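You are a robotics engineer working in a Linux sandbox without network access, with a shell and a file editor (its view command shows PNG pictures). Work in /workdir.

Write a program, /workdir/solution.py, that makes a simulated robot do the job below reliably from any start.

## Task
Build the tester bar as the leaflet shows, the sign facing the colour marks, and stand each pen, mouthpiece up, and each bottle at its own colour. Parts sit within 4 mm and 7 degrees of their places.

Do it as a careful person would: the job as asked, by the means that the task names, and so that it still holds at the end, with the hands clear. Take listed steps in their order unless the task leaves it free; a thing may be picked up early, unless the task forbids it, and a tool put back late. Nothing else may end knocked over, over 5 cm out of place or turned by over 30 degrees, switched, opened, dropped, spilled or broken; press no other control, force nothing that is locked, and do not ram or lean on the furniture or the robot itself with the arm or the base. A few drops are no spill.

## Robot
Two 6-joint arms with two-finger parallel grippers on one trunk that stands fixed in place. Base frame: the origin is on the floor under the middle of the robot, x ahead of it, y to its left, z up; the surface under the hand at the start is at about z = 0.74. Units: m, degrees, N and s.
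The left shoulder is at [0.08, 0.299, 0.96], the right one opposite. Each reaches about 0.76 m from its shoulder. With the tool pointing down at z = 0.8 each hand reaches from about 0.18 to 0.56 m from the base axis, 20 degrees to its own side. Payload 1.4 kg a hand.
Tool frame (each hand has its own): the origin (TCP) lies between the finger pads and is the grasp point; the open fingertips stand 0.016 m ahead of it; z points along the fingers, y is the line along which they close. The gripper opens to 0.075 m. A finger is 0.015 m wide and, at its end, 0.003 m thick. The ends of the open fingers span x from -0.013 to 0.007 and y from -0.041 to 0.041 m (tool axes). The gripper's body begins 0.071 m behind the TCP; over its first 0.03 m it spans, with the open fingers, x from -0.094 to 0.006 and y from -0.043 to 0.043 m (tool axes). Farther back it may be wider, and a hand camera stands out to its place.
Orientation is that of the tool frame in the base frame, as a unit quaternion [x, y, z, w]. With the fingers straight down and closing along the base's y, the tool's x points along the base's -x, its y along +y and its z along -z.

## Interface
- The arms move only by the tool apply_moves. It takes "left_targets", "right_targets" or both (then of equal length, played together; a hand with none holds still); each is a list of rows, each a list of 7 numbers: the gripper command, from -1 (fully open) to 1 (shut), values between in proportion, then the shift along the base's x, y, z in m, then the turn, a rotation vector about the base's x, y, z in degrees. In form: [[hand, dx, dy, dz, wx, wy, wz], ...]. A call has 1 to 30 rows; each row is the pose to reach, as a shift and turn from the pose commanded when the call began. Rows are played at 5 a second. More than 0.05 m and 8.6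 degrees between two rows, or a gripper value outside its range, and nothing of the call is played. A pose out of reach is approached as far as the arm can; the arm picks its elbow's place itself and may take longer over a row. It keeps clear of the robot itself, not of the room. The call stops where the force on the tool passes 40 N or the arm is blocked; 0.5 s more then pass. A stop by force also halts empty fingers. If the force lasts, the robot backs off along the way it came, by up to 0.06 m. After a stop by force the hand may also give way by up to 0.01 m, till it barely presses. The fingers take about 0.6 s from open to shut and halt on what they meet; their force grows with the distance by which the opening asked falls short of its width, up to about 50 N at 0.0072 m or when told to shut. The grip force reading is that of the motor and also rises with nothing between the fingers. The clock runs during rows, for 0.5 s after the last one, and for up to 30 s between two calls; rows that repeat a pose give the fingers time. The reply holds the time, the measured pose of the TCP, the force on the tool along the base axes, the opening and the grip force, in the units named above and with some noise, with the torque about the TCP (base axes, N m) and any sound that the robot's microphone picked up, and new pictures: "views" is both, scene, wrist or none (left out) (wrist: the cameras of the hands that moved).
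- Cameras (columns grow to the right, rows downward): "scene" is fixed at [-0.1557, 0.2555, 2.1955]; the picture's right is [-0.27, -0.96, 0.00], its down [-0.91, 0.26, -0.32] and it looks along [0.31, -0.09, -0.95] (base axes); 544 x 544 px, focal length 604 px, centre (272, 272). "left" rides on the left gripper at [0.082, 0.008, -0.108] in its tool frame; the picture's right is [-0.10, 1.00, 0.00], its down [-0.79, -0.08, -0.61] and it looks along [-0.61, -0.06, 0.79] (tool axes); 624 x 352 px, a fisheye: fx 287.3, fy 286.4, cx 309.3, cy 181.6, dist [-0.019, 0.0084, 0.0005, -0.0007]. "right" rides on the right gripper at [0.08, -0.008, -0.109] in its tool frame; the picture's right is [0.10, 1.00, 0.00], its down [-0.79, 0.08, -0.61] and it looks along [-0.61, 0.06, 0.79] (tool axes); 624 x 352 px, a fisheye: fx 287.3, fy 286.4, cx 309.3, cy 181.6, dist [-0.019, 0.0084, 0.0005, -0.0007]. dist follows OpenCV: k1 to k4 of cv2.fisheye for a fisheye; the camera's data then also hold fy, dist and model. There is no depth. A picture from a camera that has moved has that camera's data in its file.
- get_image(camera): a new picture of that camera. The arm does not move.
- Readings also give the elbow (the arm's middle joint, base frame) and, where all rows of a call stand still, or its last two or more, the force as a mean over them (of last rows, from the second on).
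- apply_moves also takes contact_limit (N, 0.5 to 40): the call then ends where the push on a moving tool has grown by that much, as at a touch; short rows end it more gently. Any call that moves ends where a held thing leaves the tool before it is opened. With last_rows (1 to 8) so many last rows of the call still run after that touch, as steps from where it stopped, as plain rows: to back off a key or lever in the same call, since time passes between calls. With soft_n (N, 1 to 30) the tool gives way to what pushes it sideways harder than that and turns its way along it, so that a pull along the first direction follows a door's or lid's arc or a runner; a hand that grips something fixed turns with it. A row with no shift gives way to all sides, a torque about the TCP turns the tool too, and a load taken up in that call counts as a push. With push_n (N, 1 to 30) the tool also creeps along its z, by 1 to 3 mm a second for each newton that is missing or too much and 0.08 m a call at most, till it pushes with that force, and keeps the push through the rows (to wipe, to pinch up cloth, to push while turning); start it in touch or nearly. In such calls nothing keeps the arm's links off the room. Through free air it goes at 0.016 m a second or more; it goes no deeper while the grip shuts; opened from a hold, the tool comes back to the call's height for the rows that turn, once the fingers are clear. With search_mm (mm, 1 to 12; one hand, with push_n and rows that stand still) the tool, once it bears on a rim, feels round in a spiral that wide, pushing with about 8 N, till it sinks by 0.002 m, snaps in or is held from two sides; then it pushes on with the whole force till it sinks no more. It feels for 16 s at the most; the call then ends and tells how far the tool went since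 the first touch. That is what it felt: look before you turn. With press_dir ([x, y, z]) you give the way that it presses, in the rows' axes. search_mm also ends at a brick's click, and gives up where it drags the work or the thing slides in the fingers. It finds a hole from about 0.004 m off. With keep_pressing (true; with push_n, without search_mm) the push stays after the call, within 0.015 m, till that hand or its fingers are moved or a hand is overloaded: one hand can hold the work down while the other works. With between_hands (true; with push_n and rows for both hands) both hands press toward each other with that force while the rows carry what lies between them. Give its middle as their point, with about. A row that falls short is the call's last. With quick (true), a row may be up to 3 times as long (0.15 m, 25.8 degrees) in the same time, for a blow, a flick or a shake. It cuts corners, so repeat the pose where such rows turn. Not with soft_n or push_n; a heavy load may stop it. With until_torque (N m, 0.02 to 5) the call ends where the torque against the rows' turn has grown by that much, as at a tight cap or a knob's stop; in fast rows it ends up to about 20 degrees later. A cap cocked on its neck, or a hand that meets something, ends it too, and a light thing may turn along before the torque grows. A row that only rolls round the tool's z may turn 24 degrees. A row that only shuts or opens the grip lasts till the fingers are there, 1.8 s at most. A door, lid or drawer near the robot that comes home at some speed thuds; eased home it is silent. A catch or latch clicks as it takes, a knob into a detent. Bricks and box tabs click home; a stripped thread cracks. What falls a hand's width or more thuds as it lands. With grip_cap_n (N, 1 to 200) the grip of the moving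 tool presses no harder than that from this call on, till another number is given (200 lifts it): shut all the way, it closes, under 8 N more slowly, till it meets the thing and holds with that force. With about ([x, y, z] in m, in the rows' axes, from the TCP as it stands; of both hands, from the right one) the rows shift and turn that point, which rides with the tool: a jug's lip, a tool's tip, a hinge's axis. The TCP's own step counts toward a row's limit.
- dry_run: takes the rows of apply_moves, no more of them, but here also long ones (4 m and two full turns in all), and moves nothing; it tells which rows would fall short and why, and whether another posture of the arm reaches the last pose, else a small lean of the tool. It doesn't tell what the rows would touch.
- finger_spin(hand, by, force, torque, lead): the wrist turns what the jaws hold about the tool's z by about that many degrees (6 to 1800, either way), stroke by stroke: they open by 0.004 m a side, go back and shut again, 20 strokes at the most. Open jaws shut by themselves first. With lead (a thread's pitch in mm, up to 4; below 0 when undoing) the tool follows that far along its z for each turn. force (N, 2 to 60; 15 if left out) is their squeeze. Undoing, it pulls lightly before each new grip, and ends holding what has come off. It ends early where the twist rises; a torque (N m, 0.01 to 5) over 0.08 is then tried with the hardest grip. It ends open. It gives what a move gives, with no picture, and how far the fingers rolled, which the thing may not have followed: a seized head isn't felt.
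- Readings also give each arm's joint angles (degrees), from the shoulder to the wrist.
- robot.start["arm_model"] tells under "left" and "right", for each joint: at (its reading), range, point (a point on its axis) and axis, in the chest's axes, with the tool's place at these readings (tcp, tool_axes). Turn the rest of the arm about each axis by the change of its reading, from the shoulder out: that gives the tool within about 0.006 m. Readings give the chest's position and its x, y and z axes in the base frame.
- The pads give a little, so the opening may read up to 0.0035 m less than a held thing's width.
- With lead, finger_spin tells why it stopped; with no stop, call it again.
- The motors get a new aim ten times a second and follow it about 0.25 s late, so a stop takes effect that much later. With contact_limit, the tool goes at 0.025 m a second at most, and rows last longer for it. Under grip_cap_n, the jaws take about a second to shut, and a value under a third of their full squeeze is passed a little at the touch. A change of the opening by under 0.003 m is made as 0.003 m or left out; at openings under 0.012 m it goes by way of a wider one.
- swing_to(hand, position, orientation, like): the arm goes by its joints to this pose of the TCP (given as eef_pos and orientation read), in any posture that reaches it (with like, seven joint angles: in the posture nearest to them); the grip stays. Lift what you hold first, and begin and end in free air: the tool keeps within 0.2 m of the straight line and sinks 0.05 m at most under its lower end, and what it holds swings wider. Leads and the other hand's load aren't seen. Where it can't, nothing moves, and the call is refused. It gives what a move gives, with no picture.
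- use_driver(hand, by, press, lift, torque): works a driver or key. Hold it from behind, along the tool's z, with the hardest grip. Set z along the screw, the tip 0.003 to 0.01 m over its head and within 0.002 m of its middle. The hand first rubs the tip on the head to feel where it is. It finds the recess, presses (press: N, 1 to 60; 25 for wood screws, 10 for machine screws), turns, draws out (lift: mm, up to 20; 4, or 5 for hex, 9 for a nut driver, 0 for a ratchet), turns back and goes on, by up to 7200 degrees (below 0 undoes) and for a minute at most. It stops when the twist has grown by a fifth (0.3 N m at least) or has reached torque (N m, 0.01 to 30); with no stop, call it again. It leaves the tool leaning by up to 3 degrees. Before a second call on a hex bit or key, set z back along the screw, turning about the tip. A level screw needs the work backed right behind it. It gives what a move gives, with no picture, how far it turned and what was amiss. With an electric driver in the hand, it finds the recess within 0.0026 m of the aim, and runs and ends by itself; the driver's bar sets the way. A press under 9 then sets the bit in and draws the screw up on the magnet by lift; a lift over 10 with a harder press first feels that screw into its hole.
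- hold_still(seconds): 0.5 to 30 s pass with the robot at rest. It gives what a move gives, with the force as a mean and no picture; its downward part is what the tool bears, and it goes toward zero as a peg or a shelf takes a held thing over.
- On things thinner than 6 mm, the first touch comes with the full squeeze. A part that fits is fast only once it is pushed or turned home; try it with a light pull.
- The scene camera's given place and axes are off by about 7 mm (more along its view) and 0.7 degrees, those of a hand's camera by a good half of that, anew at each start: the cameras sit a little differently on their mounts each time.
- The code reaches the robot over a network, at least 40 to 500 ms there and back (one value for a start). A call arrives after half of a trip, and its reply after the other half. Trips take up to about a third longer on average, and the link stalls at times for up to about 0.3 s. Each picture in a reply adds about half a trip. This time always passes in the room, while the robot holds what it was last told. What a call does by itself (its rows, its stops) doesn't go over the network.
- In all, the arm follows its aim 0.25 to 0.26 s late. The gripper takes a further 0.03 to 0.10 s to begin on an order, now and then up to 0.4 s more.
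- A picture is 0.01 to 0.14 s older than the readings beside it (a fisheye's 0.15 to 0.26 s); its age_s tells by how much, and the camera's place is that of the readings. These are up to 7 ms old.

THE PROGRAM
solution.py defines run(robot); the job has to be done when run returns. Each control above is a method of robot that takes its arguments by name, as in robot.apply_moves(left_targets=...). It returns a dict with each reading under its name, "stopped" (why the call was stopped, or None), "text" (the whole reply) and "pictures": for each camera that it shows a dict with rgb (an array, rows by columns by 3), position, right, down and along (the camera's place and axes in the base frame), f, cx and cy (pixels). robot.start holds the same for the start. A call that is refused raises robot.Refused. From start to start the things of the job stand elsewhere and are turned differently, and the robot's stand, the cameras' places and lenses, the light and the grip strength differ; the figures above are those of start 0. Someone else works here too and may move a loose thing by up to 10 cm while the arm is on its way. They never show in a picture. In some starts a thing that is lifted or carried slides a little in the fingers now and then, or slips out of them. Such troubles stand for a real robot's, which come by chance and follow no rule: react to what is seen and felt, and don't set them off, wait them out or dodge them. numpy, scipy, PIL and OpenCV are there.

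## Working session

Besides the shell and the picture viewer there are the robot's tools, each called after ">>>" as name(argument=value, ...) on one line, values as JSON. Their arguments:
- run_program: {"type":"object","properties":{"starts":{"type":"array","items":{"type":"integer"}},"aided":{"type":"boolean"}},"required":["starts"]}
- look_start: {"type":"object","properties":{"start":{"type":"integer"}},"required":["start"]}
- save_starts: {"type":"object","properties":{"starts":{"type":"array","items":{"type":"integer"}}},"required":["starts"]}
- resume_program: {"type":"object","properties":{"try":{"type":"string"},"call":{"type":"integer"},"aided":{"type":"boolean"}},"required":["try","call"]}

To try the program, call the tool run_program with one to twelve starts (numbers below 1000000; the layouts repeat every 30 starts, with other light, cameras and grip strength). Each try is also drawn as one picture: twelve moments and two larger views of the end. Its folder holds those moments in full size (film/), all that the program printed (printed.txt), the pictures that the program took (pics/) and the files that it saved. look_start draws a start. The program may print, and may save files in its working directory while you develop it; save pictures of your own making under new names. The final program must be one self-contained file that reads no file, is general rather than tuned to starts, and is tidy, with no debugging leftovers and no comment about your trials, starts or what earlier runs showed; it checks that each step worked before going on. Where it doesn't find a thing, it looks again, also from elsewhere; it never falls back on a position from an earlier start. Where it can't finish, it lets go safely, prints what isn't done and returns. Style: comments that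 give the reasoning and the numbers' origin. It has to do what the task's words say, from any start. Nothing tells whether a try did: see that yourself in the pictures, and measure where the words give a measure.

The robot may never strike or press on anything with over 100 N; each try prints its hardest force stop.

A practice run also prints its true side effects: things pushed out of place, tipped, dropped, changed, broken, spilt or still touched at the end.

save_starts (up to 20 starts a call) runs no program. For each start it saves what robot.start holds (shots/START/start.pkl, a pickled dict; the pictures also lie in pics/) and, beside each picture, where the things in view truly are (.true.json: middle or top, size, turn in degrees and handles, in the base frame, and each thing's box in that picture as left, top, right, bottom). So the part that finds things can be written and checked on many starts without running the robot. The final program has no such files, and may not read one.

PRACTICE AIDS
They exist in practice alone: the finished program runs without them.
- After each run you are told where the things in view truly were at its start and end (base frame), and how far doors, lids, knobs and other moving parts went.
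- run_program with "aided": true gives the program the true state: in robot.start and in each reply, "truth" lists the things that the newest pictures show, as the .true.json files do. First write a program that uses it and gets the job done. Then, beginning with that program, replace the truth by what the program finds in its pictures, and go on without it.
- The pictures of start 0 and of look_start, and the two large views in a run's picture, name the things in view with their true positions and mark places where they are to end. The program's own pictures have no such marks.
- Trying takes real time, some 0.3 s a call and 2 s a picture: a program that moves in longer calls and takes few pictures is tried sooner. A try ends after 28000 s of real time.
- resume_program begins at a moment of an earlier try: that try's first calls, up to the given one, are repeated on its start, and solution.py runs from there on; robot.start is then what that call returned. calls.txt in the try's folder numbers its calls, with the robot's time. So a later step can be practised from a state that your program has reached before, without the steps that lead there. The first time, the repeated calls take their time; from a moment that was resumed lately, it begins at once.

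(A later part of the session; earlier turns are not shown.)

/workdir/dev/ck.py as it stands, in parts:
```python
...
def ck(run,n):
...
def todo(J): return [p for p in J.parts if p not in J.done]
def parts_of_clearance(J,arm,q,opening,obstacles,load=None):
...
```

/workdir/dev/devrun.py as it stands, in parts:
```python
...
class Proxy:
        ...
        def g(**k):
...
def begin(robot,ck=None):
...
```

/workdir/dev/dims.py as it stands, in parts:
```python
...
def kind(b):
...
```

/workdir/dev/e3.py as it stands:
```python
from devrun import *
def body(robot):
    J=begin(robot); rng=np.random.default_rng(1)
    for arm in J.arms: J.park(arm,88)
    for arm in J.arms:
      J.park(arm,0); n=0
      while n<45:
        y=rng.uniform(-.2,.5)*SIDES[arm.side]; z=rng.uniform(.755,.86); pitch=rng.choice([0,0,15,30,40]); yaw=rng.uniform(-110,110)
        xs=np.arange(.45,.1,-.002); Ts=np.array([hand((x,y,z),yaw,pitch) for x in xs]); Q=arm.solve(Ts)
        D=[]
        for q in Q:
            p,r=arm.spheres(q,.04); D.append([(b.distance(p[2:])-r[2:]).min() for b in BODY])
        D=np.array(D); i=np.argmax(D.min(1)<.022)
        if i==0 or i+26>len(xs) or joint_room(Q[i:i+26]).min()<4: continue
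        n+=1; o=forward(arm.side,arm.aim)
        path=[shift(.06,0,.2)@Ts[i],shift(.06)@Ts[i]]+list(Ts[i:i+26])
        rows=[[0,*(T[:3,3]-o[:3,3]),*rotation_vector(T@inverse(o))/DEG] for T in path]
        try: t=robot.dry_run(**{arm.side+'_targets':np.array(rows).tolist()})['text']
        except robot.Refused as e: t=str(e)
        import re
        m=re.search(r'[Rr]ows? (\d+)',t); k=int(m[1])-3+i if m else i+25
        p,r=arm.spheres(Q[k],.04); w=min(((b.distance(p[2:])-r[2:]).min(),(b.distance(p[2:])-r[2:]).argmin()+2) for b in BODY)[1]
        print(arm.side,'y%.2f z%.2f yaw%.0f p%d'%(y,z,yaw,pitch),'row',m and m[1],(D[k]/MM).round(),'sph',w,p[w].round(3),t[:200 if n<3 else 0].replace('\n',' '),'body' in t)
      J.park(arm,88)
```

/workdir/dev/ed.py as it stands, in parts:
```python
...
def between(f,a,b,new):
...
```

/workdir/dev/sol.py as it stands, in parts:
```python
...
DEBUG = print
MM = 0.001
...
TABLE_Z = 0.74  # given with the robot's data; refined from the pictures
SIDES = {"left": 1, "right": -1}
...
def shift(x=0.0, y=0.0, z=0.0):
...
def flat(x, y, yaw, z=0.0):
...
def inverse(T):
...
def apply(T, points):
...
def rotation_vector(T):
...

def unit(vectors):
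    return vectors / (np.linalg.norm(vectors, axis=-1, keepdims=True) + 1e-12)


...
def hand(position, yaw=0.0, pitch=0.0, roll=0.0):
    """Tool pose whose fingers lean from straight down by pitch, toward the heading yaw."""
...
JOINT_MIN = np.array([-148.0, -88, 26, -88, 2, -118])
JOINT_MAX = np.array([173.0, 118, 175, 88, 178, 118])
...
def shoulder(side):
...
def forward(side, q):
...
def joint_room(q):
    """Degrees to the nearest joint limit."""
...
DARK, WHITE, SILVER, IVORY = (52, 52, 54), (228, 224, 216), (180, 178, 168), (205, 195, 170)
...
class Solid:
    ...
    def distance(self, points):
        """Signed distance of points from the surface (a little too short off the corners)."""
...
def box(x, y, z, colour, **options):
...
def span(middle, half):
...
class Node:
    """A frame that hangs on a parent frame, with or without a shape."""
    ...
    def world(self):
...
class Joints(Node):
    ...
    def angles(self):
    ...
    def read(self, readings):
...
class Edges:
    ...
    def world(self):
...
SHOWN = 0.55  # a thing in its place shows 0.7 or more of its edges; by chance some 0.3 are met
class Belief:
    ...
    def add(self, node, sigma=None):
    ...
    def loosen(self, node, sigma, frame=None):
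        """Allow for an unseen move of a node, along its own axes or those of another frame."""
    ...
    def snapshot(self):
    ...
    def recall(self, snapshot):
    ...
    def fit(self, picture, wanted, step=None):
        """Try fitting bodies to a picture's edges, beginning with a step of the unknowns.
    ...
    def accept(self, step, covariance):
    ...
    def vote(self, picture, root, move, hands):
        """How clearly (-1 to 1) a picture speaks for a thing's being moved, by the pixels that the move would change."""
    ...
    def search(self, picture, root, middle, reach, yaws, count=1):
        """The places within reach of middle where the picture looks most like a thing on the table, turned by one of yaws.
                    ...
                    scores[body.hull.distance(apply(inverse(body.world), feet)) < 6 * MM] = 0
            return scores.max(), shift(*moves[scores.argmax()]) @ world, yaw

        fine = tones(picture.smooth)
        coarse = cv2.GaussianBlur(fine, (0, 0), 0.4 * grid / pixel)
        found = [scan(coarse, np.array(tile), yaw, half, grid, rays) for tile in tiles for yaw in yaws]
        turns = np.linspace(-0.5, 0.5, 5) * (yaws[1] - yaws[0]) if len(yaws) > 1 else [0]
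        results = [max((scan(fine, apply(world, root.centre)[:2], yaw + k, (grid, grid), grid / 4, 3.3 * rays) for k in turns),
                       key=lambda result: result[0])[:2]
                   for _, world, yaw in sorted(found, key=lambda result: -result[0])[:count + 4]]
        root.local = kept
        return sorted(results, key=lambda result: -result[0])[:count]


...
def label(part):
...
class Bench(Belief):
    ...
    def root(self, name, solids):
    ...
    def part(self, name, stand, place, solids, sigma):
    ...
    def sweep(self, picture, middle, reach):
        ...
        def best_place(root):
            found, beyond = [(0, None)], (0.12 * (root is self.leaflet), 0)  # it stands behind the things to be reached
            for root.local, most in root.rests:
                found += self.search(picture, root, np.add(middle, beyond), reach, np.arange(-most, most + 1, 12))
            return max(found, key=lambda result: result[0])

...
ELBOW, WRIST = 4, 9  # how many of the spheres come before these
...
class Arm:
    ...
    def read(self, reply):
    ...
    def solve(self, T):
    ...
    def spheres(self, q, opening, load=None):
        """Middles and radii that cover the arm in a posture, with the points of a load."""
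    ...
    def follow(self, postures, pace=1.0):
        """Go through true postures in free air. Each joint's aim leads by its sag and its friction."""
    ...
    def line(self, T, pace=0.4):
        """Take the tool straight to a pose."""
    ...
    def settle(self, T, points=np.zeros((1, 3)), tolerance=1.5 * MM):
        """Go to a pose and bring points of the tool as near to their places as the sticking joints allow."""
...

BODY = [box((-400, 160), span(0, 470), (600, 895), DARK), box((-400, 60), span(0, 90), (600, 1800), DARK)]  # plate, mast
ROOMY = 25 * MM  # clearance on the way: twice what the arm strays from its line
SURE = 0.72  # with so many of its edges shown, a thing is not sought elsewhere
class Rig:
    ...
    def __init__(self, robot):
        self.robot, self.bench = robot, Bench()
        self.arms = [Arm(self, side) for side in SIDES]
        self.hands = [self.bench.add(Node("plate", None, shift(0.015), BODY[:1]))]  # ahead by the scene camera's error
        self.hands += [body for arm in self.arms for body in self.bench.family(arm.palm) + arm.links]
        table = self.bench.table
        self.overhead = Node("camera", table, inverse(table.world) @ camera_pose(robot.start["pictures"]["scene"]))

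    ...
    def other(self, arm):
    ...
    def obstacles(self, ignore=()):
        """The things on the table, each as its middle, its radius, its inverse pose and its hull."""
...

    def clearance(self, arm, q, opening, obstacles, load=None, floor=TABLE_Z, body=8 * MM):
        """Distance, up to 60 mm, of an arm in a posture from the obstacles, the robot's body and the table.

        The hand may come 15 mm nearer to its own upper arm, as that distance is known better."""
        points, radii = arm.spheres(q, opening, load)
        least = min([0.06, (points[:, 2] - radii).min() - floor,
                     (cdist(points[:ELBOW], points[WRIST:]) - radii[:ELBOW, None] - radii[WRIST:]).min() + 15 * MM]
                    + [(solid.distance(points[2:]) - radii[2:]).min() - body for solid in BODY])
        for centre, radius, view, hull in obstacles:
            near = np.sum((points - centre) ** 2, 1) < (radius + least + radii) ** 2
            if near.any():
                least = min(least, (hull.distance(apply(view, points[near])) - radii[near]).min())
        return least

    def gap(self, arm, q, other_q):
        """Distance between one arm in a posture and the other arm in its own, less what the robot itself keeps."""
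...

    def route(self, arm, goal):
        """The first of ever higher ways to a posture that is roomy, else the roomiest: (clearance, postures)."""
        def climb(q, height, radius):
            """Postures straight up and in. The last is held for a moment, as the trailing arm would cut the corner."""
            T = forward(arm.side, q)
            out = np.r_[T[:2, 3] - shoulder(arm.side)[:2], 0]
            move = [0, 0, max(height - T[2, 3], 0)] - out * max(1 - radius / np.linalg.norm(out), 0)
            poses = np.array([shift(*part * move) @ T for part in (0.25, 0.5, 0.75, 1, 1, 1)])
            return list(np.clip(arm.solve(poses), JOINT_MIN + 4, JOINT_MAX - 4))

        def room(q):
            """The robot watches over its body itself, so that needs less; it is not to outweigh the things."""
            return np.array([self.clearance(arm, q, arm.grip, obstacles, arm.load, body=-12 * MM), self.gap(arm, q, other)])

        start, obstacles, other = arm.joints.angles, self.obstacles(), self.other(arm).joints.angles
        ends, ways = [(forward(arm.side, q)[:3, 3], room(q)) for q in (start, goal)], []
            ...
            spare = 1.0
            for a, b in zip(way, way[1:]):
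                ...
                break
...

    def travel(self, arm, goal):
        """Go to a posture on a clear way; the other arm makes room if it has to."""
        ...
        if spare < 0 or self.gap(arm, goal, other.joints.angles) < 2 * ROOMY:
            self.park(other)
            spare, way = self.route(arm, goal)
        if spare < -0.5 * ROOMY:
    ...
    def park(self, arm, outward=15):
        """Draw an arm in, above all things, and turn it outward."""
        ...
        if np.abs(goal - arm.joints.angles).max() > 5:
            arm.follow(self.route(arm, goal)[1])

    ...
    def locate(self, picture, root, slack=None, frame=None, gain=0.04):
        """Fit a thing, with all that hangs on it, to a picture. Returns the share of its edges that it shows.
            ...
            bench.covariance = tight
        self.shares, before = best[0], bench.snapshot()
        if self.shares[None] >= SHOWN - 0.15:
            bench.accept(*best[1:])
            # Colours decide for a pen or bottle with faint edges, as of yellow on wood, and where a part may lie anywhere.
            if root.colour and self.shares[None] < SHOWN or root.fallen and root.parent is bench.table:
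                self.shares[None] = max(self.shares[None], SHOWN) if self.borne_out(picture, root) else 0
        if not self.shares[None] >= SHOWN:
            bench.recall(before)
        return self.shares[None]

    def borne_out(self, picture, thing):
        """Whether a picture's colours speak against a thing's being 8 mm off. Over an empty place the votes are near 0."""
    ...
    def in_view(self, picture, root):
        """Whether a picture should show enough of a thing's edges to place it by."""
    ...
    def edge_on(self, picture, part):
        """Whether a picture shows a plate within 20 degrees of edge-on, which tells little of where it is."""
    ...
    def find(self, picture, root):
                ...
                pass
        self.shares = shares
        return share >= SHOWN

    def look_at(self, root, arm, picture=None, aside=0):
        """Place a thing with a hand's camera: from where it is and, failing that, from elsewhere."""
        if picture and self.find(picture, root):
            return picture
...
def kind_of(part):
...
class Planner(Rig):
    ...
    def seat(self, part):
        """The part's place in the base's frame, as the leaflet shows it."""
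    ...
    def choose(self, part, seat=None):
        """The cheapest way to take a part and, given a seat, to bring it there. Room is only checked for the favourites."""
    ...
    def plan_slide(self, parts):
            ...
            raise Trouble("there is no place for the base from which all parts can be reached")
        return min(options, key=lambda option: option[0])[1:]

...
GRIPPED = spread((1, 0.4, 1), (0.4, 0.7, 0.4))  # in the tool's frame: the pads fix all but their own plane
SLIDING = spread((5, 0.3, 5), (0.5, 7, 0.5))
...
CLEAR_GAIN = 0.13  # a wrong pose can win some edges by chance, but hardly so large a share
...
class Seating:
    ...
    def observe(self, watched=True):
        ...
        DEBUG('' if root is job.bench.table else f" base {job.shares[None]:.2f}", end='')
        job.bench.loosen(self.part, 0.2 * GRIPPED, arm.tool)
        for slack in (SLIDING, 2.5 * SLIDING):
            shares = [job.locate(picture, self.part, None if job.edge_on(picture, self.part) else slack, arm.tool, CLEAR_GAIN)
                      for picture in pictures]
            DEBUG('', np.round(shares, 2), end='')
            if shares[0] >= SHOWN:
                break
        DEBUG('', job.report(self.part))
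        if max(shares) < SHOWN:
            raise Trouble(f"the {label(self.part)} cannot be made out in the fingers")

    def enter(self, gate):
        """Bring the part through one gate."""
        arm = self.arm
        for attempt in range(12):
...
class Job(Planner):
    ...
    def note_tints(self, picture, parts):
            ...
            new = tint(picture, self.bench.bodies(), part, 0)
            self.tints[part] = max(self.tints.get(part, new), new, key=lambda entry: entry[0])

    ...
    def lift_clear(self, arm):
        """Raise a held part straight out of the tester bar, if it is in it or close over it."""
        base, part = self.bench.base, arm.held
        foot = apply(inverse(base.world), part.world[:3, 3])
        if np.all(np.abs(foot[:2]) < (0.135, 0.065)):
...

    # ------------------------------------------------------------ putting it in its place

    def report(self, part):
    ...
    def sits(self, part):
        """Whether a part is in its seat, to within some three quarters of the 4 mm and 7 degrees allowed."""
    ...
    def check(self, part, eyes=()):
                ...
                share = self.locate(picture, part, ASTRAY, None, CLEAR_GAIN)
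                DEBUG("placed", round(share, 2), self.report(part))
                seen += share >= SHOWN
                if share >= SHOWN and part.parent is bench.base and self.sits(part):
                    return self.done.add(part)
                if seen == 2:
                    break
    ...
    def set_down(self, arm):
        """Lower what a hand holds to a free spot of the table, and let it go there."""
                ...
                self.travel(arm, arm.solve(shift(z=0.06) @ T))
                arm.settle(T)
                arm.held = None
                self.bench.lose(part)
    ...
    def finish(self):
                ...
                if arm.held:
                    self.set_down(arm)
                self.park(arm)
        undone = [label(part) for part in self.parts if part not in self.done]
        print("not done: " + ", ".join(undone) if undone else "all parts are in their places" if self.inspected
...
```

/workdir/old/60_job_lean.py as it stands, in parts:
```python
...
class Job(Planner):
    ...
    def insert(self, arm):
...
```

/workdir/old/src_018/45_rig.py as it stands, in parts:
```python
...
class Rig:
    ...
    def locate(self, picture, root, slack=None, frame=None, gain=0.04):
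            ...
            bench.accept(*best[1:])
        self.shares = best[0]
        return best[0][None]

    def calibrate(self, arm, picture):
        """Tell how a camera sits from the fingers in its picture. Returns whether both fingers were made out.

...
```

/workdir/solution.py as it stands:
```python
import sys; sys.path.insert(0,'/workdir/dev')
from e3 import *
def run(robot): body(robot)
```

```bash
cd /workdir && cut -c1-260 runs/022_start8/out.txt | sed 's/left //;s/right //'
```

```text
y0.09 z0.81 yaw56 p0 row 20 [ 8. 62.] sph 632 [0.168 0.104 0.879] left hand would fall short: row 20, 21, 22, 23, 24, 25, 26, 27, 28 (row 20: the arm would meet the robot's body; short by 0.004 m and 0.0 degrees; no clear posture reaches the last pose fro
y0.18 z0.79 yaw63 p0 row 12 [  3. 103.] sph 14 [0.181 0.103 0.903] left hand would fall short: row 12, 13, 14, 15, 16, 17, 18, 19, 20, 21, 22, 23, 24, 25, 26, 27, 28 (row 12: the arm would meet the robot's body; short by 0.003 m and 0.0 degrees; no clear 
y0.01 z0.80 yaw-21 p40 row 13 [ 2. 46.] sph 14 [0.18  0.061 0.836]  True
y0.31 z0.81 yaw-49 p40 row 16 [ -5. 149.] sph 14 [0.173 0.41  0.846]  True
y-0.09 z0.86 yaw-85 p15 row 1 [36. 23.] sph 3 [0.133 0.146 1.177]  False
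y0.24 z0.84 yaw25 p15 row None [11. 83.] sph 14 [0.15  0.191 0.924]  False
y0.44 z0.76 yaw-9 p30 row None [-26. 201.] sph 14 [0.148 0.462 0.816]  False
y0.22 z0.78 yaw2 p0 row None [-18. 104.] sph 14 [0.148 0.212 0.895]  False
y0.16 z0.83 yaw-77 p40 row 14 [  3. 105.] sph 268 [0.163 0.203 0.889]  True
y0.40 z0.85 yaw-6 p40 row None [-29. 126.] sph 14 [0.149 0.413 0.879]  False
y-0.01 z0.76 yaw32 p40 row 10 [ 7. 31.] sph 14 [ 0.185 -0.08   0.79 ]  True
y0.30 z0.84 yaw-63 p40 row 27 [-26. 124.] sph 14 [0.152 0.424 0.877]  True
y0.25 z0.84 yaw102 p0 row 1 [ 25. 147.] sph 35 [0.185 0.33  0.906]  False
y-0.09 z0.81 yaw-17 p0 row 1 [26. 43.] sph 14 [ 0.204 -0.071  0.919]  False
y0.21 z0.76 yaw38 p40 row 9 [ 9. 78.] sph 14 [0.187 0.129 0.791]  True
y0.44 z0.84 yaw35 p15 row None [ 17. 158.] sph 14 [0.149 0.381 0.93 ]  False
y-0.03 z0.84 yaw-63 p40 row 23 [-19.  32.] sph 14 [0.159 0.093 0.87 ]  True
y0.06 z0.79 yaw42 p40 row 8 [11. 33.] sph 14 [ 0.189 -0.028  0.822]  True
y-0.07 z0.80 yaw-52 p15 row 24 [-20.  20.] sph 14 [0.158 0.011 0.885]  True
y0.09 z0.77 yaw29 p0 row None [-30.  70.] sph 14 [0.148 0.055 0.879]  False
y0.07 z0.83 yaw-15 p15 row None [ 6. 59.] sph 14 [0.149 0.095 0.919]  False
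y0.41 z0.82 yaw68 p30 row 14 [ -1. 133.] sph 14 [0.177 0.289 0.878]  True
y-0.03 z0.78 yaw-94 p0 row 1 [26. 32.] sph 15 [ 0.186 -0.12   0.882]  False
y-0.02 z0.84 yaw-82 p0 row 1 [25. 26.] sph 978 [ 0.185 -0.016  0.901]  False
y0.06 z0.80 yaw36 p30 row 9 [ 9. 54.] sph 14 [ 0.187 -0.012  0.856]  True
y0.12 z0.82 yaw50 p15 row None [-8. 65.] sph 14 [0.148 0.036 0.905]  False
y0.06 z0.80 yaw-29 p40 row 13 [ 2. 54.] sph 14 [0.18  0.121 0.836]  True
y-0.12 z0.78 yaw-41 p15 row 1 [24. 26.] sph 14 [ 0.202 -0.052  0.864]  False
y0.34 z0.84 yaw21 p30 row None [-18. 147.] sph 14 [0.149 0.296 0.895]  False
y0.44 z0.83 yaw0 p30 row None [-29. 159.] sph 14 [0.148 0.442 0.884]  False
y-0.15 z0.81 yaw-81 p15 row 1 [67. 23.] sph 2 [0.133 0.151 1.066]  False
y0.15 z0.84 yaw-45 p0 row 1 [24. 70.] sph 978 [0.184 0.129 0.903]  False
y-0.11 z0.83 yaw-24 p30 row 1 [25. 41.] sph 14 [ 0.203 -0.062  0.889]  False
y-0.04 z0.84 yaw-24 p0 row 1 [24. 31.] sph 978 [ 0.184 -0.076  0.909]  False
y0.48 z0.82 yaw5 p40 row None [-17. 176.] sph 14 [0.149 0.471 0.855]  False
y-0.06 z0.86 yaw-31 p30 row None [ 3. 25.] sph 14 [0.149 0.006 0.916]  False
y0.25 z0.80 yaw-26 p30 row 13 [  1. 140.] sph 14 [0.179 0.305 0.852]  True
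y-0.00 z0.83 yaw-13 p15 row None [ 8. 44.] sph 14 [0.148 0.023 0.921]  False
y-0.05 z0.85 yaw-43 p0 row 1 [25. 36.] sph 978 [ 0.185 -0.08   0.916]  False
y0.50 z0.78 yaw77 p0 row None [-17. 228.] sph 14 [0.149 0.419 0.896]  False
y0.22 z0.84 yaw-30 p30 row None [-17. 123.] sph 14 [0.15  0.288 0.896]  False
y0.33 z0.76 yaw-12 p30 row 12 [  3. 171.] sph 14 [0.181 0.358 0.815]  True
y0.06 z0.81 yaw-61 p30 row 17 [-8. 48.] sph 14 [0.17  0.172 0.862]  True
y0.19 z0.80 yaw64 p0 row 11 [  4. 104.] sph 14 [0.182 0.12  0.909]  True
y0.22 z0.85 yaw22 p0 row 1 [25. 84.] sph 632 [0.185 0.262 0.911]  False
y-0.47 z0.77 yaw2 p15 row None [-17. 203.] sph 14 [ 0.15  -0.471  0.859] every row is in reach False
y-0.18 z0.80 yaw100 p40 row 10 [  8. 108.] sph 297 [ 0.168 -0.15   0.902] right hand would fall short: row 10, 11, 12, 13, 14, 15, 16, 17, 18, 19, 20, 21, 22, 23, 24, 25, 26, 27, 28 (row 10: the arm would meet the robot's body; short by 0.004 m and 0.0 d
y-0.46 z0.76 yaw-31 p0 row None [-28. 220.] sph 14 [ 0.15  -0.415  0.87 ]  False
y0.01 z0.79 yaw53 p30 row 16 [-5. 42.] sph 14 [ 0.173 -0.087  0.842]  True
y-0.26 z0.82 yaw-103 p0 row 12 [  3. 146.] sph 17 [ 0.163 -0.337  0.885]  True
y-0.10 z0.83 yaw-25 p0 row 14 [-1. 36.] sph 978 [ 0.159 -0.138  0.893]  True
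y-0.09 z0.80 yaw-40 p40 row 8 [11. 53.] sph 14 [ 0.189 -0.003  0.837]  True
y0.11 z0.80 yaw-35 p30 row 1 [24. 25.] sph 14 [0.202 0.181 0.852]  False
y-0.24 z0.77 yaw-85 p0 row 6 [ 15. 137.] sph 978 [ 0.175 -0.23   0.833]  True
y-0.13 z0.76 yaw26 p30 row 13 [ 1. 74.] sph 14 [ 0.179 -0.181  0.822]  True
y0.18 z0.84 yaw63 p30 row 1 [24. 25.] sph 14 [0.202 0.064 0.897]  False
y-0.44 z0.83 yaw-74 p15 row None [-23. 133.] sph 976 [ 0.137 -0.433  0.864]  False
y0.18 z0.76 yaw102 p30 row 1 [49. 23.] sph 2 [ 0.133 -0.15   1.065]  False
y-0.25 z0.85 yaw56 p0 row 1 [ 25. 105.] sph 633 [ 0.185 -0.235  0.908]  False
y-0.19 z0.81 yaw-17 p40 row 10 [ 6. 84.] sph 14 [ 0.184 -0.146  0.847]  True
y-0.20 z0.86 yaw-9 p15 row 22 [-7. 76.] sph 971 [ 0.153 -0.234  0.883]  True
y-0.39 z0.76 yaw13 p15 row 12 [  2. 183.] sph 14 [ 0.18  -0.411  0.849]  True
y-0.23 z0.78 yaw-22 p0 row None [-19.  95.] sph 14 [ 0.148 -0.203  0.894]  False
y-0.46 z0.82 yaw-96 p0 row None [-20. 190.] sph 976 [ 0.14  -0.45   0.865]  False
y-0.49 z0.76 yaw-97 p0 row None [ -1. 238.] sph 11 [ 0.177 -0.479  0.87 ]  False
y-0.25 z0.76 yaw-95 p0 row 5 [ 16. 144.] sph 15 [ 0.176 -0.338  0.86 ]  True
y0.14 z0.78 yaw67 p40 row 12 [ 4. 14.] sph 14 [0.182 0.019 0.817]  True
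y0.01 z0.78 yaw71 p15 row 8 [12. 33.] sph 285 [ 0.172 -0.004  0.879]  True
y-0.32 z0.77 yaw73 p30 row 9 [  9. 170.] sph 285 [ 0.169 -0.363  0.851]  True
y0.03 z0.81 yaw-5 p0 row 1 [24. 52.] sph 14 [0.202 0.036 0.92 ]  False
y-0.18 z0.78 yaw61 p15 row 16 [-4. 83.] sph 14 [ 0.174 -0.274  0.865]  True
y0.01 z0.85 yaw-43 p0 row 1 [25. 44.] sph 978 [ 0.185 -0.021  0.917]  False
y0.08 z0.81 yaw-27 p15 row 1 [26. 33.] sph 14 [0.204 0.128 0.894]  False
y-0.24 z0.81 yaw73 p0 row 7 [13. 94.] sph 632 [ 0.173 -0.233  0.873]  True
y-0.45 z0.82 yaw-13 p15 row None [ -0. 175.] sph 14 [ 0.148 -0.423  0.913]  False
y-0.11 z0.82 yaw-26 p0 row None [21. 70.] sph 14 [ 0.148 -0.071  0.934]  False
y-0.27 z0.78 yaw10 p0 row None [-24. 138.] sph 14 [ 0.149 -0.287  0.889]  False
y-0.10 z0.77 yaw102 p0 row 6 [15. 52.] sph 33 [ 0.175 -0.018  0.868]  True
y-0.37 z0.86 yaw-67 p0 row 1 [ 25. 159.] sph 979 [ 0.185 -0.377  0.912]  False
y-0.13 z0.80 yaw-55 p0 row 19 [-4. 86.] sph 14 [ 0.167 -0.067  0.909]  True
y0.13 z0.81 yaw31 p30 row 15 [-4. 30.] sph 14 [0.174 0.065 0.862]  True
y-0.07 z0.86 yaw-44 p40 row 1 [25. 46.] sph 14 [0.203 0.025 0.893]  False
y-0.37 z0.80 yaw-50 p15 row 27 [-21. 149.] sph 14 [ 0.15  -0.287  0.892]  True
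y-0.00 z0.85 yaw32 p30 row None [-2. 32.] sph 14 [ 0.148 -0.068  0.911]  False
y-0.03 z0.81 yaw-33 p0 row 1 [25. 58.] sph 14 [0.203 0.019 0.925]  False
y-0.48 z0.77 yaw25 p15 row None [ -4. 204.] sph 285 [ 0.156 -0.454  0.867]  False
y0.17 z0.76 yaw108 p40 row 6 [15. 24.] sph 297 [0.175 0.192 0.864]  True
y-0.31 z0.85 yaw-99 p0 row 1 [ 26. 152.] sph 17 [ 0.186 -0.394  0.912]  False
y-0.28 z0.80 yaw46 p15 row None [-24. 144.] sph 14 [ 0.148 -0.355  0.889]  False
y-0.07 z0.81 yaw-49 p30 row 1 [25. 55.] sph 14 [0.203 0.023 0.868]  False
```

```bash
cd /workdir/dev && cat > a.py <<'E'
from ck import *
J=ck('021.38',24); rng=np.random.default_rng(1); L=[l for l in open('../runs/022_start8/out.txt') if ' sph ' in l]; S=[]
for arm in J.arms:
    n=0
    while n<45:
        y=rng.uniform(-.2,.5)*SIDES[arm.side]; z=rng.uniform(.755,.86); pitch=rng.choice([0,0,15,30,40]); yaw=rng.uniform(-110,110)
        xs=np.arange(.45,.1,-.002); Ts=np.array([hand((x,y,z),yaw,pitch) for x in xs]); Q=arm.solve(Ts); D=[]
        for q in Q:
            p,r=arm.spheres(q,.04); D.append([(b.distance(p[2:])-r[2:]).min() for b in BODY])
        D=np.array(D); i=np.argmax(D.min(1)<.022)
        if i==0 or i+26>len(xs) or joint_room(Q[i:i+26]).min()<4: continue
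        n+=1; l=L[len(S)]; assert 'y%.2f z%.2f'%(y,z) in l; row=re.search(r'row (\w+)',l)[1]
        S.append((row,arm.spheres(Q[i+25 if row=='None' else int(row)-3+i],.04),l[:34]))
S=[s for s in S if s[0]!='1']
def dist(s,X,Z,W):
    p,r=s[1]; b=np.c_[p[:,0]-X,np.abs(p[:,1])-W,p[:,2]-Z]; d=np.linalg.norm(np.maximum(b,0),axis=1)+np.minimum(b.max(1),0)-r; return d[2:].min()/MM,d[2:].argmin()+2
res=[]
for X in (.15,.155,.16):
  for Z in np.arange(.82,.9,.005):
    for W in np.arange(.38,.48,.01):
        d=np.array([dist(s,X,Z,W)[0] for s in S]); st=np.array([s[0]!='None' for s in S]); m=np.median(d[st])
        res.append((np.abs(d[st]-m).sum()+np.maximum(m-d[~st],0).sum(),X,Z,W,m))
res.sort(); print(np.round(res[:5],3)); _,X,Z,W,m=res[0]
print([(round(dist(s,X,Z,W)[0]),int(dist(s,X,Z,W)[1])) for s in S if s[0]!='None']); print([round(dist(s,X,Z,W)[0]) for s in S if s[0]=='None'])
E
OMP_NUM_THREADS=1 python3 a.py
```

```text
[[207.805   0.16    0.85    0.39   10.75 ]
 [208.08    0.16    0.855   0.39   10.356]
 [210.847   0.16    0.845   0.39   11.388]
 [212.831   0.16    0.86    0.39    9.181]
 [213.194   0.16    0.855   0.38   10.655]]
[(14, 630), (13, 633), (2, 14), (6, 14), (16, 976), (7, 14), (16, 971), (9, 14), (2, 14), (11, 14), (14, 978), (15, 14), (10, 14), (2, 14), (2, 14), (3, 14), (-2, 14), (13, 633), (18, 531), (-5, 14), (19, 685), (8, 972), (11, 14), (15, 978), (1, 14), (6, 14), (6, 965), (11, 14), (16, 17), (4, 14), (14, 632), (9, 285), (3, 14), (18, 633), (15, 35), (11, 979), (1, 14), (11, 979), (19, 325)]
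[56, 51, 27, 19, 62, 11, 51, 15, 27, 44, 63, 48, 53, 36, 28, 63, 14, 40, 26, 61, 18, 53, 38, 21, 43, 57, 15]
```

```bash
cd /workdir && cat >> dev/e3.py <<'E'
def mast(robot):
    import re
    J=begin(robot); rng=np.random.default_rng(1); out=[]
    for arm in J.arms: J.park(arm,88)
    for arm in J.arms:
      J.park(arm,0); n=0
      while n<20:
        q=np.array([55,rng.uniform(0,55),rng.uniform(50,130),0,rng.uniform(70,110),rng.uniform(-60,60)]); q[3]=180+rng.uniform(0,40)-q[1]-q[2]
        if joint_room(q)<8 or not .9<forward(arm.side,q)[2,3]<1.05: continue
        n+=1; o=forward(arm.side,arm.aim); Q=[q+[2*k,0,0,0,0,0] for k in range(-2,26)]; Q[0][0]=0;Q[1][0]=30
        rows=[[0,*(T[:3,3]-o[:3,3]),*rotation_vector(T@inverse(o))/DEG] for T in (forward(arm.side,q) for q in Q)]
        try: t=robot.dry_run(**{arm.side+'_targets':np.array(rows).tolist()})['text']
        except robot.Refused as e: t=str(e)
        m=re.search(r'[Rr]ows? (\d+)',t); k=int(m[1])-1 if m else 27
        p,r=arm.spheres(Q[k],.04); d=BODY[1].distance(p[2:])-r[2:]; w=d.argmin()+2
        print(arm.side[0],Q[k].round(),m and m[1],round(d.min()/MM),w,p[w].round(3),'body' in t,round(min(np.hypot(*p[2:,:2].T)-r[2:])/MM))
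      J.park(arm,88)
E
sed -i 's/body(robot)/mast(robot)/' solution.py
```

```text
(no output)
```

>>> run_program(starts=[8], aided=true)

```text
start 8: the program ran to its end; ended at 43 s after 46 calls; force stops 0; side effects: none; picture: runs/023_start8/film.png
truly, at the start (base frame, m): tester bar base middle [0.464, 0.089, 0.751], turned -13.0 degrees; side panel middle [0.415, 0.401, 0.79], turned -108.0 degrees; side panel middle [0.396, 0.344, 0.79], turned -108.0 degrees; pen shelf middle [0.246, 0.401, 0.757], turned -92.0 degrees; sign middle [0.568, 0.4, 0.79], turned -67.0 degrees; brown tester pen middle [0.553, -0.207, 0.81], turned 72.0 degrees; tobacco tester bottle middle [0.539, -0.308, 0.771], turned -173.0 degrees; green tester pen middle [0.594, -0.078, 0.81], turned 72.0 degrees; menthol tester bottle middle [0.218, -0.06, 0.771], turned -10.0 degrees; yellow tester pen middle [0.539, -0.249, 0.81], turned 72.0 degrees; vanilla tester bottle middle [0.445, -0.066, 0.771], turned -28.0 degrees; red tester pen middle [0.581, -0.121, 0.81], turned 72.0 degrees; cherry tester bottle middle [0.227, -0.219, 0.771], turned -154.0 degrees; blue tester pen middle [0.567, -0.164, 0.81], turned 72.0 degrees; blueberry tester bottle middle [0.399, -0.051, 0.771], turned 133.0 degrees; shelf rest middle [0.246, 0.401, 0.747], turned -92.0 degrees
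truly, at the end (base frame, m): tester bar base middle [0.464, 0.089, 0.751], turned -13.0 degrees; side panel middle [0.415, 0.401, 0.79], turned -108.0 degrees; side panel middle [0.396, 0.344, 0.79], turned -108.0 degrees; pen shelf middle [0.246, 0.401, 0.757], turned -92.0 degrees; sign middle [0.568, 0.4, 0.79], turned -67.0 degrees; brown tester pen middle [0.553, -0.207, 0.81], turned 72.0 degrees; tobacco tester bottle middle [0.539, -0.308, 0.771], turned -173.0 degrees; green tester pen middle [0.594, -0.078, 0.81], turned 72.0 degrees; menthol tester bottle middle [0.218, -0.06, 0.771], turned -10.0 degrees; yellow tester pen middle [0.539, -0.249, 0.81], turned 72.0 degrees; vanilla tester bottle middle [0.445, -0.066, 0.771], turned -28.0 degrees; red tester pen middle [0.581, -0.121, 0.81], turned 72.0 degrees; cherry tester bottle middle [0.227, -0.219, 0.771], turned -154.0 degrees; blue tester pen middle [0.567, -0.164, 0.81], turned 72.0 degrees; blueberry tester bottle middle [0.399, -0.051, 0.771], turned 133.0 degrees; shelf rest middle [0.246, 0.401, 0.747], turned -92.0 degrees
```

```bash
cd /workdir && cut -c1-260 runs/023_start8/out.txt | tr -s ' '
```

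```text
l [ 99. 4. 118. 76. 104. 45.] 25 -89 8 [0.016 0.024 1.14 ] True -18
l [ 91. 3. 116. 73. 77. -15.] 21 -75 15 [-0.016 0.015 1.025] True 13
l [81. 19. 93. 77. 78. 60.] 16 -91 14 [-0.013 0.011 1.081] True -10
l [ 93. 21. 95. 80. 95. -30.] 22 -67 643 [-0.009 -0.023 0.964] True -1
l [ 89. 3. 101. 79. 72. -52.] 20 -78 637 [-0.019 0.012 1.056] True 2
l [99. 27. 80. 75. 95. -0.] 25 -96 7 [ 0.009 -0.024 1.201] True -19
l [ 89. 21. 104. 77. 78. -18.] 20 -73 643 [-0.013 -0.015 0.944] True 3
l [ 99. 26. 81. 77. 95. -30.] 25 -96 7 [ 0.009 -0.022 1.201] True -21
l [ 91. 31. 84. 74. 107. 43.] 21 -90 14 [-0.012 0.013 1.007] True -14
l [ 97. 20. 94. 72. 107. -60.] 24 -81 7 [0.024 0.004 1.189] True -21
l [ 95. 18. 99. 76. 99. -44.] 23 -81 16 [-0.022 -0.009 0.998] True -8
l [ 95. 13. 108. 74. 89. 34.] 23 -73 8 [ 0.032 -0.018 1.143] True -8
l [ 89. 19. 105. 72. 79. -18.] 20 -70 657 [-0.01 -0.017 0.951] True 1
l [ 89. 16. 108. 71. 75. -2.] 20 -68 671 [-0.008 -0.018 0.955] True 3
l [ 97. 15. 102. 74. 108. 37.] 24 -86 8 [ 0.019 -0.032 1.155] True -9
l [ 99. 25. 105. 78. 105. -13.] 25 -93 7 [ 0.012 -0.005 1.128] True -32
l [ 97. 10. 116. 67. 102. -20.] 24 -82 8 [0.023 0.003 1.123] True -21
l [93. 12. 98. 75. 92. 19.] 22 -70 252 [-0.01 0.017 1.033] True 0
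l [ 99. 37. 76. 73. 104. -11.] 25 -94 6 [ 0.011 -0.01 1.178] True -30
l [93. 25. 88. 68. 83. 34.] 22 -96 13 [-0.02 0.012 1.039] True -7
r [ 91. 17. 100. 68. 84. 37.] 21 -83 630 [-0.023 0.005 0.966] True 0
r [ 91. 8. 114. 67. 79. -3.] 21 -74 297 [-0.014 0.009 0.961] True 1
r [ 95. 18. 102. 70. 91. 60.] 23 -90 11 [-0.012 -0.009 1.02 ] True -8
r [101. 6. 127. 78. 86. -3.] 26 -96 8 [ 0.009 -0.039 1.099] True -19
r [95. 3. 98. 80. 93. -5.] 23 -73 50 [-0.013 0.014 1.074] True -6
r [93. 16. 93. 74. 87. 37.] 22 -81 625 [-0.021 0.008 0.982] True -6
r [ 91. 19. 104. 70. 78. 1.] 21 -72 499 [-0.012 -0.016 0.962] True 1
r [97. 6. 95. 79. 99. 23.] 24 -82 8 [ 0.023 -0.001 1.232] True -22
r [97. 29. 82. 78. 97. 13.] 24 -86 7 [0.019 0.035 1.184] True -12
r [89. 18. 95. 69. 79. 50.] 20 -88 13 [-0.023 -0.02 1.067] True -12
r [ 91. 25. 94. 79. 80. -15.] 21 -71 373 [-0.011 0.018 0.966] True 1
r [ 99. 6. 123. 77. 76. 28.] 25 -88 8 [ 0.017 -0.027 1.112] True -26
r [ 97. 4. 110. 74. 96. -42.] 24 -80 10 [0.018 0.043 1.096] True -16
r [89. 17. 94. 74. 80. 23.] 20 -75 633 [-0.015 0.001 1.01 ] True 1
r [ 97. 27. 86. 69. 92. -17.] 24 -85 7 [0.02 0.026 1.179] True -12
r [ 97. 9. 116. 79. 108. -32.] 24 -81 8 [ 0.024 -0.007 1.128] True -20
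r [ 97. 13. 94. 78. 105. 45.] 24 -86 8 [0.019 0.03 1.202] True -9
r [ 99. 24. 91. 75. 106. 8.] 25 -94 7 [0.011 0.011 1.18 ] True -30
r [ 97. 40. 68. 77. 103. 24.] 24 -94 14 [-0.016 0.008 1.016] True -16
r [ 99. 30. 79. 76. 91. -60.] 25 -96 7 [0.006 0.039 1.183] True -23
```

```bash
cd /workdir
python3 - <<'E'
import sys; sys.path.insert(0,'dev'); from ed import *
sub(R,'''BODY = [box((-400, 160), span(0, 470), (600, 895), DARK), box((-400, 60), span(0, 90), (600, 1800), DARK)]  # plate, mast
''','''# The plate under the shoulders and the mast, as dry runs tell them; the robot stops its arms some 15 mm short of them.
BODY = [box((-400, 160), span(0, 400), (600, 860), DARK), box((-400, -35), span(0, 60), (600, 1800), DARK)]
''')
sub(R,'''        self.hands = [self.bench.add(Node("plate", None, shift(0.015), BODY[:1]))]  # ahead by the scene camera's error''',
'''        self.hands = [self.bench.add(Node("plate", None, shift(0.015, 0, 0.01), BODY[:1]))]  # ahead by the scene camera's error''')
between(R,'    def clearance(self','        for centre, radius, view, hull in obstacles:','''    def clearance(self, arm, q, opening, obstacles, load=None, floor=TABLE_Z, body=11 * MM):
        """Distance, up to 60 mm, of an arm in a posture from the obstacles, the table and, less a margin, the robot's body.

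        The hand may come 15 mm nearer to its own upper arm, as that distance is known better."""
        points, radii = arm.spheres(q, opening, load)
        as_read = apply(forward(arm.side, q - arm.joints.offsets) @ inverse(forward(arm.side, q)), points[ELBOW:])
        least = min([0.06, (points[:, 2] - radii).min() - floor,
                     (cdist(points[:ELBOW], points[WRIST:]) - radii[:ELBOW, None] - radii[WRIST:]).min() + 15 * MM]
                    + [(solid.distance(as_read) - radii[ELBOW:]).min() - body for solid in BODY])
''')
sub(R,'body=-12 * MM','body=-3 * MM')
sub(R,'''        self.shares, before = best[0], bench.snapshot()
        if self.shares[None] >= SHOWN - 0.15:
            bench.accept(*best[1:])
            # Colours decide for a pen or bottle with faint edges, as of yellow on wood, and where a part may lie anywhere.
            if root.colour and self.shares[None] < SHOWN or root.fallen and root.parent is bench.table:
                self.shares[None] = max(self.shares[None], SHOWN) if self.borne_out(picture, root) else 0
        if not self.shares[None] >= SHOWN:
            bench.recall(before)
        return self.shares[None]
''','''        self.shares = best[0]
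        if self.shares[None] >= SHOWN:
            bench.accept(*best[1:])
        return self.shares[None]
''')
sub(R,'''        self.shares = shares
        return share >= SHOWN
''','''        self.shares = shares
        if share >= SHOWN and root.fallen and not self.borne_out(picture, root):  # among so many poses, edges may fit by chance
            bench.recall(before)
            return False
        return share >= SHOWN
''')
between(J,'        job.bench.loosen(self.part, 0.2 * GRIPPED','        DEBUG(\'\', job.report','''        job.bench.loosen(self.part, 0.2 * GRIPPED, arm.tool)
        pictures = [picture for picture in pictures[:-1] if job.in_view(picture, self.part)] + pictures[-1:]
        before, fits = job.bench.snapshot(), []
        for slack in (SLIDING, 2.5 * SLIDING):
            job.bench.recall(before)
            shares = np.nan_to_num([job.locate(picture, self.part, None if job.edge_on(picture, self.part) else slack,
                                               arm.tool, CLEAR_GAIN) for picture in pictures])
            fits.append((shares, job.bench.snapshot()))
            DEBUG('', np.round(shares, 2), end='')
            if shares[0] >= SHOWN:
                break
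        shares, best = max(fits, key=lambda fit: fit[0].sum())  # a true slide suits both pictures
        job.bench.recall(best)
''')
between(J,'        base, part = self.bench.base, arm.held\n        foot','    # ------------------------------------------------------------ putting','''        base, part, kind = self.bench.base, arm.held, kind_of(arm.held)
        # It is taken both as last seen and as first gripped, so that no misread picture leaves it caught in a hole.
        feet = apply(inverse(base.world), [T[:3, 3] for T in (part.world, arm.tool @ inverse(kind.grasps[arm.plan.grasp]))])
        if np.all(np.abs(feet[:, :2]) < (0.135, 0.065), axis=1).any():
            rise = self.seat(part)[2, 3] + kind.gates[0] + 0.025 - feet[:, 2].min()
            if rise > 3 * MM:
                arm.line(shift(z=rise) @ arm.tool, 0.3)

''')
sub(J,'''                DEBUG("placed", round(share, 2), self.report(part))
                seen += share >= SHOWN
                if share >= SHOWN and part.parent is bench.base and self.sits(part):''','''                DEBUG("placed", round(share, 2), self.report(part))
                # The edges of yellow on wood are faint, so the colours may make up for some of them.
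                shown = share >= SHOWN or share >= SHOWN - 0.15 and part.colour == "yellow" and self.borne_out(picture, part)
                seen += shown
                if shown and part.parent is bench.base and self.sits(part):''')
sub(J,'''                arm.settle(T)
                arm.held = None''','''                with contextlib.suppress(Trouble):  # the part may meet the table early
                    arm.settle(T)
                arm.held = None''')
sub(J,'''                    self.set_down(arm)
                self.park(arm)''','''                    self.set_down(arm)
            with contextlib.suppress(Trouble):
                self.park(arm)''')
E
python3 build.py; cd dev; cat > a.py <<'E'
from ck import *
J=ck('021.38',24); B=J.bench
print([round(J.choose(p).cost,1) for p in J.parts])
J=ck('021.32',441); B=J.bench
for p in todo(J)[:3]:
    plan=J.choose(p,B.base.world@J.seat(p)); arm=plan.arm; arm.grip=.032; g=arm.solve(p.world@kind_of(p).pick_poses[plan.grasp,plan.pick][0])
    print(label(p),plan.cost,arm.side,plan[2:],arm.joints.angles.round(),g.round()); ob=J.obstacles()
    for q in (arm.joints.angles,g): print(parts_of_clearance(J,arm,q,.032,ob),J.gap(arm,q,J.other(arm).joints.angles))
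    o=J.other(arm); o.joints.read(o.solve(hand(apply(flat(*shoulder(o.side)[:2], -15), (0.24, 0, 1.02)), -15, 10)))
    sp,way=J.route(arm,g); print(sp,len(way))
    for q in way[2::3]: print('  ',q.round(),parts_of_clearance(J,arm,q,.032,ob),J.gap(arm,q,J.other(arm).joints.angles).round(3))
    break
E
OMP_NUM_THREADS=1 python3 a.py
```

```text
[0.0, 0.0, 0.5, 0.4, 0.5, 0.6, 0.2, 0.3, 0.1, 0.0, 1.0, 0.0, 2.9, 0.0]
blue pen 2.660884301528234 right (5, 0, 2) [ 51.   2. 117.  31.  87.  71.] [ 32.  47.  67.  30. 128.  41.]
sign 72 plate 77 shelf 105 0.061859404713460284
blue pen 45 brown pen 52 sign 73 0.13148908131558798
0.013193513374533748 13
   [ 51.   2. 117.  31.  87.  71.] sign 72 plate 77 shelf 105 0.105
   [ 51.   2. 117.  31.  87.  71.] sign 72 plate 77 shelf 105 0.105
   [ 33.  41.  69.  35. 128.  42.] blue pen 61 sign 61 brown pen 64 0.152
   [ 32.  45.  68.  31. 128.  41.] blue pen 49 brown pen 55 sign 70 0.154
```

```bash
cd /workdir/dev; cat > a.py <<'E'
from ck import *
J=ck('021.32',536 if 0 else int(sorted(int(f.split('_')[-1][:-4]) for f in glob.glob('../runs/021_start32/ck_*'))[-4])); B=J.bench
for p in todo(J)[:3]:
    J.shunned.clear()
    for g in range(12): J.shunned[p,J.arms[1],g]=99
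    plan=J.choose(p,B.base.world@J.seat(p)); arm=plan.arm; arm.grip=.032; g=arm.solve(p.world@kind_of(p).pick_poses[plan.grasp,plan.pick][0])
    print(label(p),plan.cost,arm.side,plan[2:],arm.joints.angles.round(),g.round()); ob=J.obstacles()
    for q in (arm.joints.angles,g): print(parts_of_clearance(J,arm,q,.032,ob),J.gap(arm,q,J.other(arm).joints.angles))
    sp,way=J.route(arm,g); print(sp,len(way))
    for q in np.linspace(arm.joints.angles,g,12): print('  ',q.round(),forward('left',q)[:3,3].round(2),parts_of_clearance(J,arm,q,.032,ob))
    print([(label(b),b.world[:3,3].round(2)) for b in B.roots[:2]]+[B.sign.middle])
    for q in way: print('  w',q.round(),forward('left',q)[:3,3].round(2),parts_of_clearance(J,arm,q,.032,ob))
    break
E
OMP_NUM_THREADS=1 python3 a.py
```

```text
brown pen 2.7216559909152647 left (7, 29, 0) [  1.  23.  85.  66.  81. -21.] [40. 48. 78. -6. 96.  4.]
sign 41 green pen 50 shelf 109 0.4526081123366227
brown pen 51 yellow bottle 51 blue bottle 62 0.23913765174798265
-0.01317834673045003 1
   [  1.  23.  85.  66.  81. -21.] [0.42 0.28 0.94] sign 41 green pen 50 shelf 109
   [  5.  25.  84.  59.  82. -19.] [0.45 0.26 0.93] sign 23 green pen 40 shelf 97
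   [  8.  28.  83.  53.  84. -16.] [0.47 0.23 0.92] sign 13 green pen 47 shelf 87
   [ 12.  30.  83.  46.  85. -14.] [0.5  0.2  0.91] sign 33 green pen 63 shelf 77
   [ 15.  32.  82.  40.  86. -12.] [0.52 0.17 0.9 ] sign 49 green pen 67 red pen 81
   [ 19.  35.  81.  33.  88. -10.] [0.54 0.14 0.89] sign 43 green pen 49 red pen 57
   [22. 37. 81. 27. 89. -7.] [0.55 0.1  0.89] sign 27 green pen 40 red pen 42
   [26. 39. 80. 20. 91. -5.] [0.56 0.07 0.88] sign 11 red pen 44 blue pen 62
   [29. 42. 80. 14. 92. -3.] [0.57 0.03 0.88] sign 27 side panel 61 red pen 61
   [33. 44. 79.  7. 94. -1.] [ 0.57 -0.01  0.88] sign 43 side panel 55 shelf 58
   [36. 46. 78.  1. 95.  2.] [ 0.57 -0.05  0.88] sign 57 green bottle 58 side panel 62
   [40. 48. 78. -6. 96.  4.] [ 0.56 -0.09  0.88] brown pen 51 yellow bottle 51 blue bottle 62
[('leaflet', array([0.73, 0.14, 0.74])), ('base', array([0.39, 0.18, 0.76])), array([0.4261, 0.1641, 0.8444])]
  w [40. 48. 78. -6. 96.  4.] [ 0.56 -0.09  0.88] brown pen 51 yellow bottle 51 blue bottle 62
```

```bash
cd /workdir && python3 - <<'E'
import sys; sys.path.insert(0,'dev'); from ed import *
sub(R,'''    def route(self, arm, goal):
        """The first of ever higher ways to a posture that is roomy, else the roomiest: (clearance, postures)."""''',
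'''    def route(self, arm, goal, detours=0):
        """The first of ever higher ways to a posture, or of so many random detours, that is roomy, else the roomiest.

        Returns the room that it has to spare, and its postures."""''')
between(R,'        start, obstacles, other = arm.joints.angles, self.obstacles()','    def travel(self','''        def spare(way, to_beat):
            least = 1.0
            for a, b in zip([start, *way], way):
                for q in np.linspace(a, b, int(np.ceil(np.abs((b - a) * [1, 1, 1, 0.6, 0.6, 0.3]).sum() / 3.5)) + 1)[1:]:
                    # Near its ends a way cannot have much more room than the ends have.
                    here = forward(arm.side, q)[:3, 3]
                    need = np.min([0.8 * end - 2 * MM + 0.15 * np.linalg.norm(here - at) for at, end in ends], 0)
                    least = min(least, *room(q) - np.minimum(need, ROOMY))
                    if least < to_beat:
                        return least
            return least

        start, obstacles, other = arm.joints.angles, self.obstacles(), self.other(arm).joints.angles
        ends = [(forward(arm.side, q)[:3, 3], room(q)) for q in (start, goal)]
        best = spare([goal], -1), [goal]
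        vias, via_spare = np.linspace(start, goal, 4)[1:3], best[0]
        for lift in (0.88, 0.6), (0.93, 0.55), (0.98, 0.5), (0.98, 0.4), (1.03, 0.42), (1.08, 0.35), (1.05, 0.27):
            if best[0] < 0:
                way = [*climb(start, *lift), *climb(goal, *lift)[::-1], goal]
                best = max(best, (spare(way, best[0]), way), key=first)
        for _ in range(detours):
            if best[0] < 0:
                noise = self.bench.random.normal(0, 9, 6) + self.bench.random.normal(0, 6, (2, 6))
                way = [*np.repeat(np.clip(vias + noise, JOINT_MIN + 4, JOINT_MAX - 4), 3, 0), goal]
                via_spare, vias = max((via_spare, vias), (spare(way, via_spare), np.array(way[:6:3])), key=first)
                best = max(best, (via_spare, [*np.repeat(vias, 3, 0), goal]), key=first)
        return best

''')
sub(R,'''            self.park(other)
            spare, way = self.route(arm, goal)''','''            self.park(other)
            spare, way = self.route(arm, goal, 200)''')
sub(R,'arm.follow(self.route(arm, goal)[1])','arm.follow(self.route(arm, goal, 200)[1])')
sub(G,'''def unit(vectors):''','''def first(items):
    return items[0]


def unit(vectors):''')
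sub(V,'''                       key=lambda result: result[0])[:2]''','''                       key=first)[:2]''')
sub(B,'''max(found, key=lambda result: result[0])''','''max(found, key=first)''')
sub(P,'''min(options, key=lambda option: option[0])''','''min(options, key=first)''')
sub(J,'''key=lambda entry: entry[0])''','''key=first)''')
E
python3 build.py; cd dev; sed -i 's/J.route(arm,g)/J.route(arm,g,200)/' a.py; time OMP_NUM_THREADS=1 python3 a.py | tail -9;  cd ..; cat dev/troute.py
```

```text
   [40. 48. 78. -6. 96.  4.] [ 0.56 -0.09  0.88] brown pen 51 yellow bottle 51 blue bottle 62
[('leaflet', array([0.73, 0.14, 0.74])), ('base', array([0.39, 0.18, 0.76])), array([0.4261, 0.1641, 0.8444])]
  w [ 1. 25. 86. 45. 98. -1.] [0.5  0.32 0.93] sign 32 green pen 90 shelf 99
  w [ 1. 25. 86. 45. 98. -1.] [0.5  0.32 0.93] sign 32 green pen 90 shelf 99
  w [ 1. 25. 86. 45. 98. -1.] [0.5  0.32 0.93] sign 32 green pen 90 shelf 99
  w [ 16.  27.  72.  20. 109.  -1.] [0.62 0.19 1.06] sign 135 red pen 141 green pen 142
  w [ 16.  27.  72.  20. 109.  -1.] [0.62 0.19 1.06] sign 135 red pen 141 green pen 142
  w [ 16.  27.  72.  20. 109.  -1.] [0.62 0.19 1.06] sign 135 red pen 141 green pen 142
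  w [40. 48. 78. -6. 96.  4.] [ 0.56 -0.09  0.88] brown pen 51 yellow bottle 51 blue bottle 62
import sys; sys.path.insert(0,'/workdir/dev')
from tplan import *
import sol
sol.DEBUG=lambda *a,**k:0
def least(P,arm,way):
    obs=P.obstacles(); way=[arm.joints.angles]+list(way)
    return min(P.clearance(arm,q,arm.grip,obs,arm.load,body=-.1) for a,b in zip(way,way[1:]) for q in np.linspace(a,b,6))
for s in map(int,sys.argv[1:]):
    P,B=setup(s,Job); parts=P.parts; t=time.time()
    way,block=P.plan_slide(parts)
    for b in block: b.lost=True
    B.stand(B.base,way[-1],1,1); out=f'{s} {yaw_of(way[-1]):.0f} '
    def park(a): yaw=SIDES[a.side]*15; a.joints.read(a.solve(hand(apply(flat(*shoulder(a.side)[:2], yaw), (0.24, 0, 1.02)), yaw, 10)))
    for a in P.arms: park(a)
    for part in parts:
        if part in block: continue
        plan=P.choose(part,B.base.world@P.seat(part)); kind=KINDS[part.name]; arm=plan.arm
        if not arm: out+=' NOPLAN'; continue
        park(P.other(arm)); arm.grip=kind.opening
        qs=arm.solve(part.world@kind.pick_poses[plan.grasp,plan.pick]); busy=arm.solve(kind.put_poses(B.base.world@P.seat(part),plan.grasp)[plan.put])
        s1,w=P.route(arm,qs[0]); l1=least(P,arm,w); arm.joints.read(qs[3])
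        arm.held=part; arm.grip=0; part.parent=arm.joints; part.local=inverse(kind.grasps[plan.grasp])
        s2,w=P.route(arm,busy[0]); l2=least(P,arm,w); arm.joints.read(busy[3])
        out+=f" {part.name[:2]}{arm.side[0]} {min(s1,0)*1e3:.0f}/{l1*1e3:.0f},{min(s2,0)*1e3:.0f}/{l2*1e3:.0f}".replace(' 0/',' ').replace(',0/',',')
        arm.held=None; arm.grip=kind.opening; part.parent=B.base; part.local=P.seat(part)
    print(out,'%.0fs'%(time.time()-t),flush=True)
real	0m2.697s
user	0m2.651s
sys	0m0.048s
```

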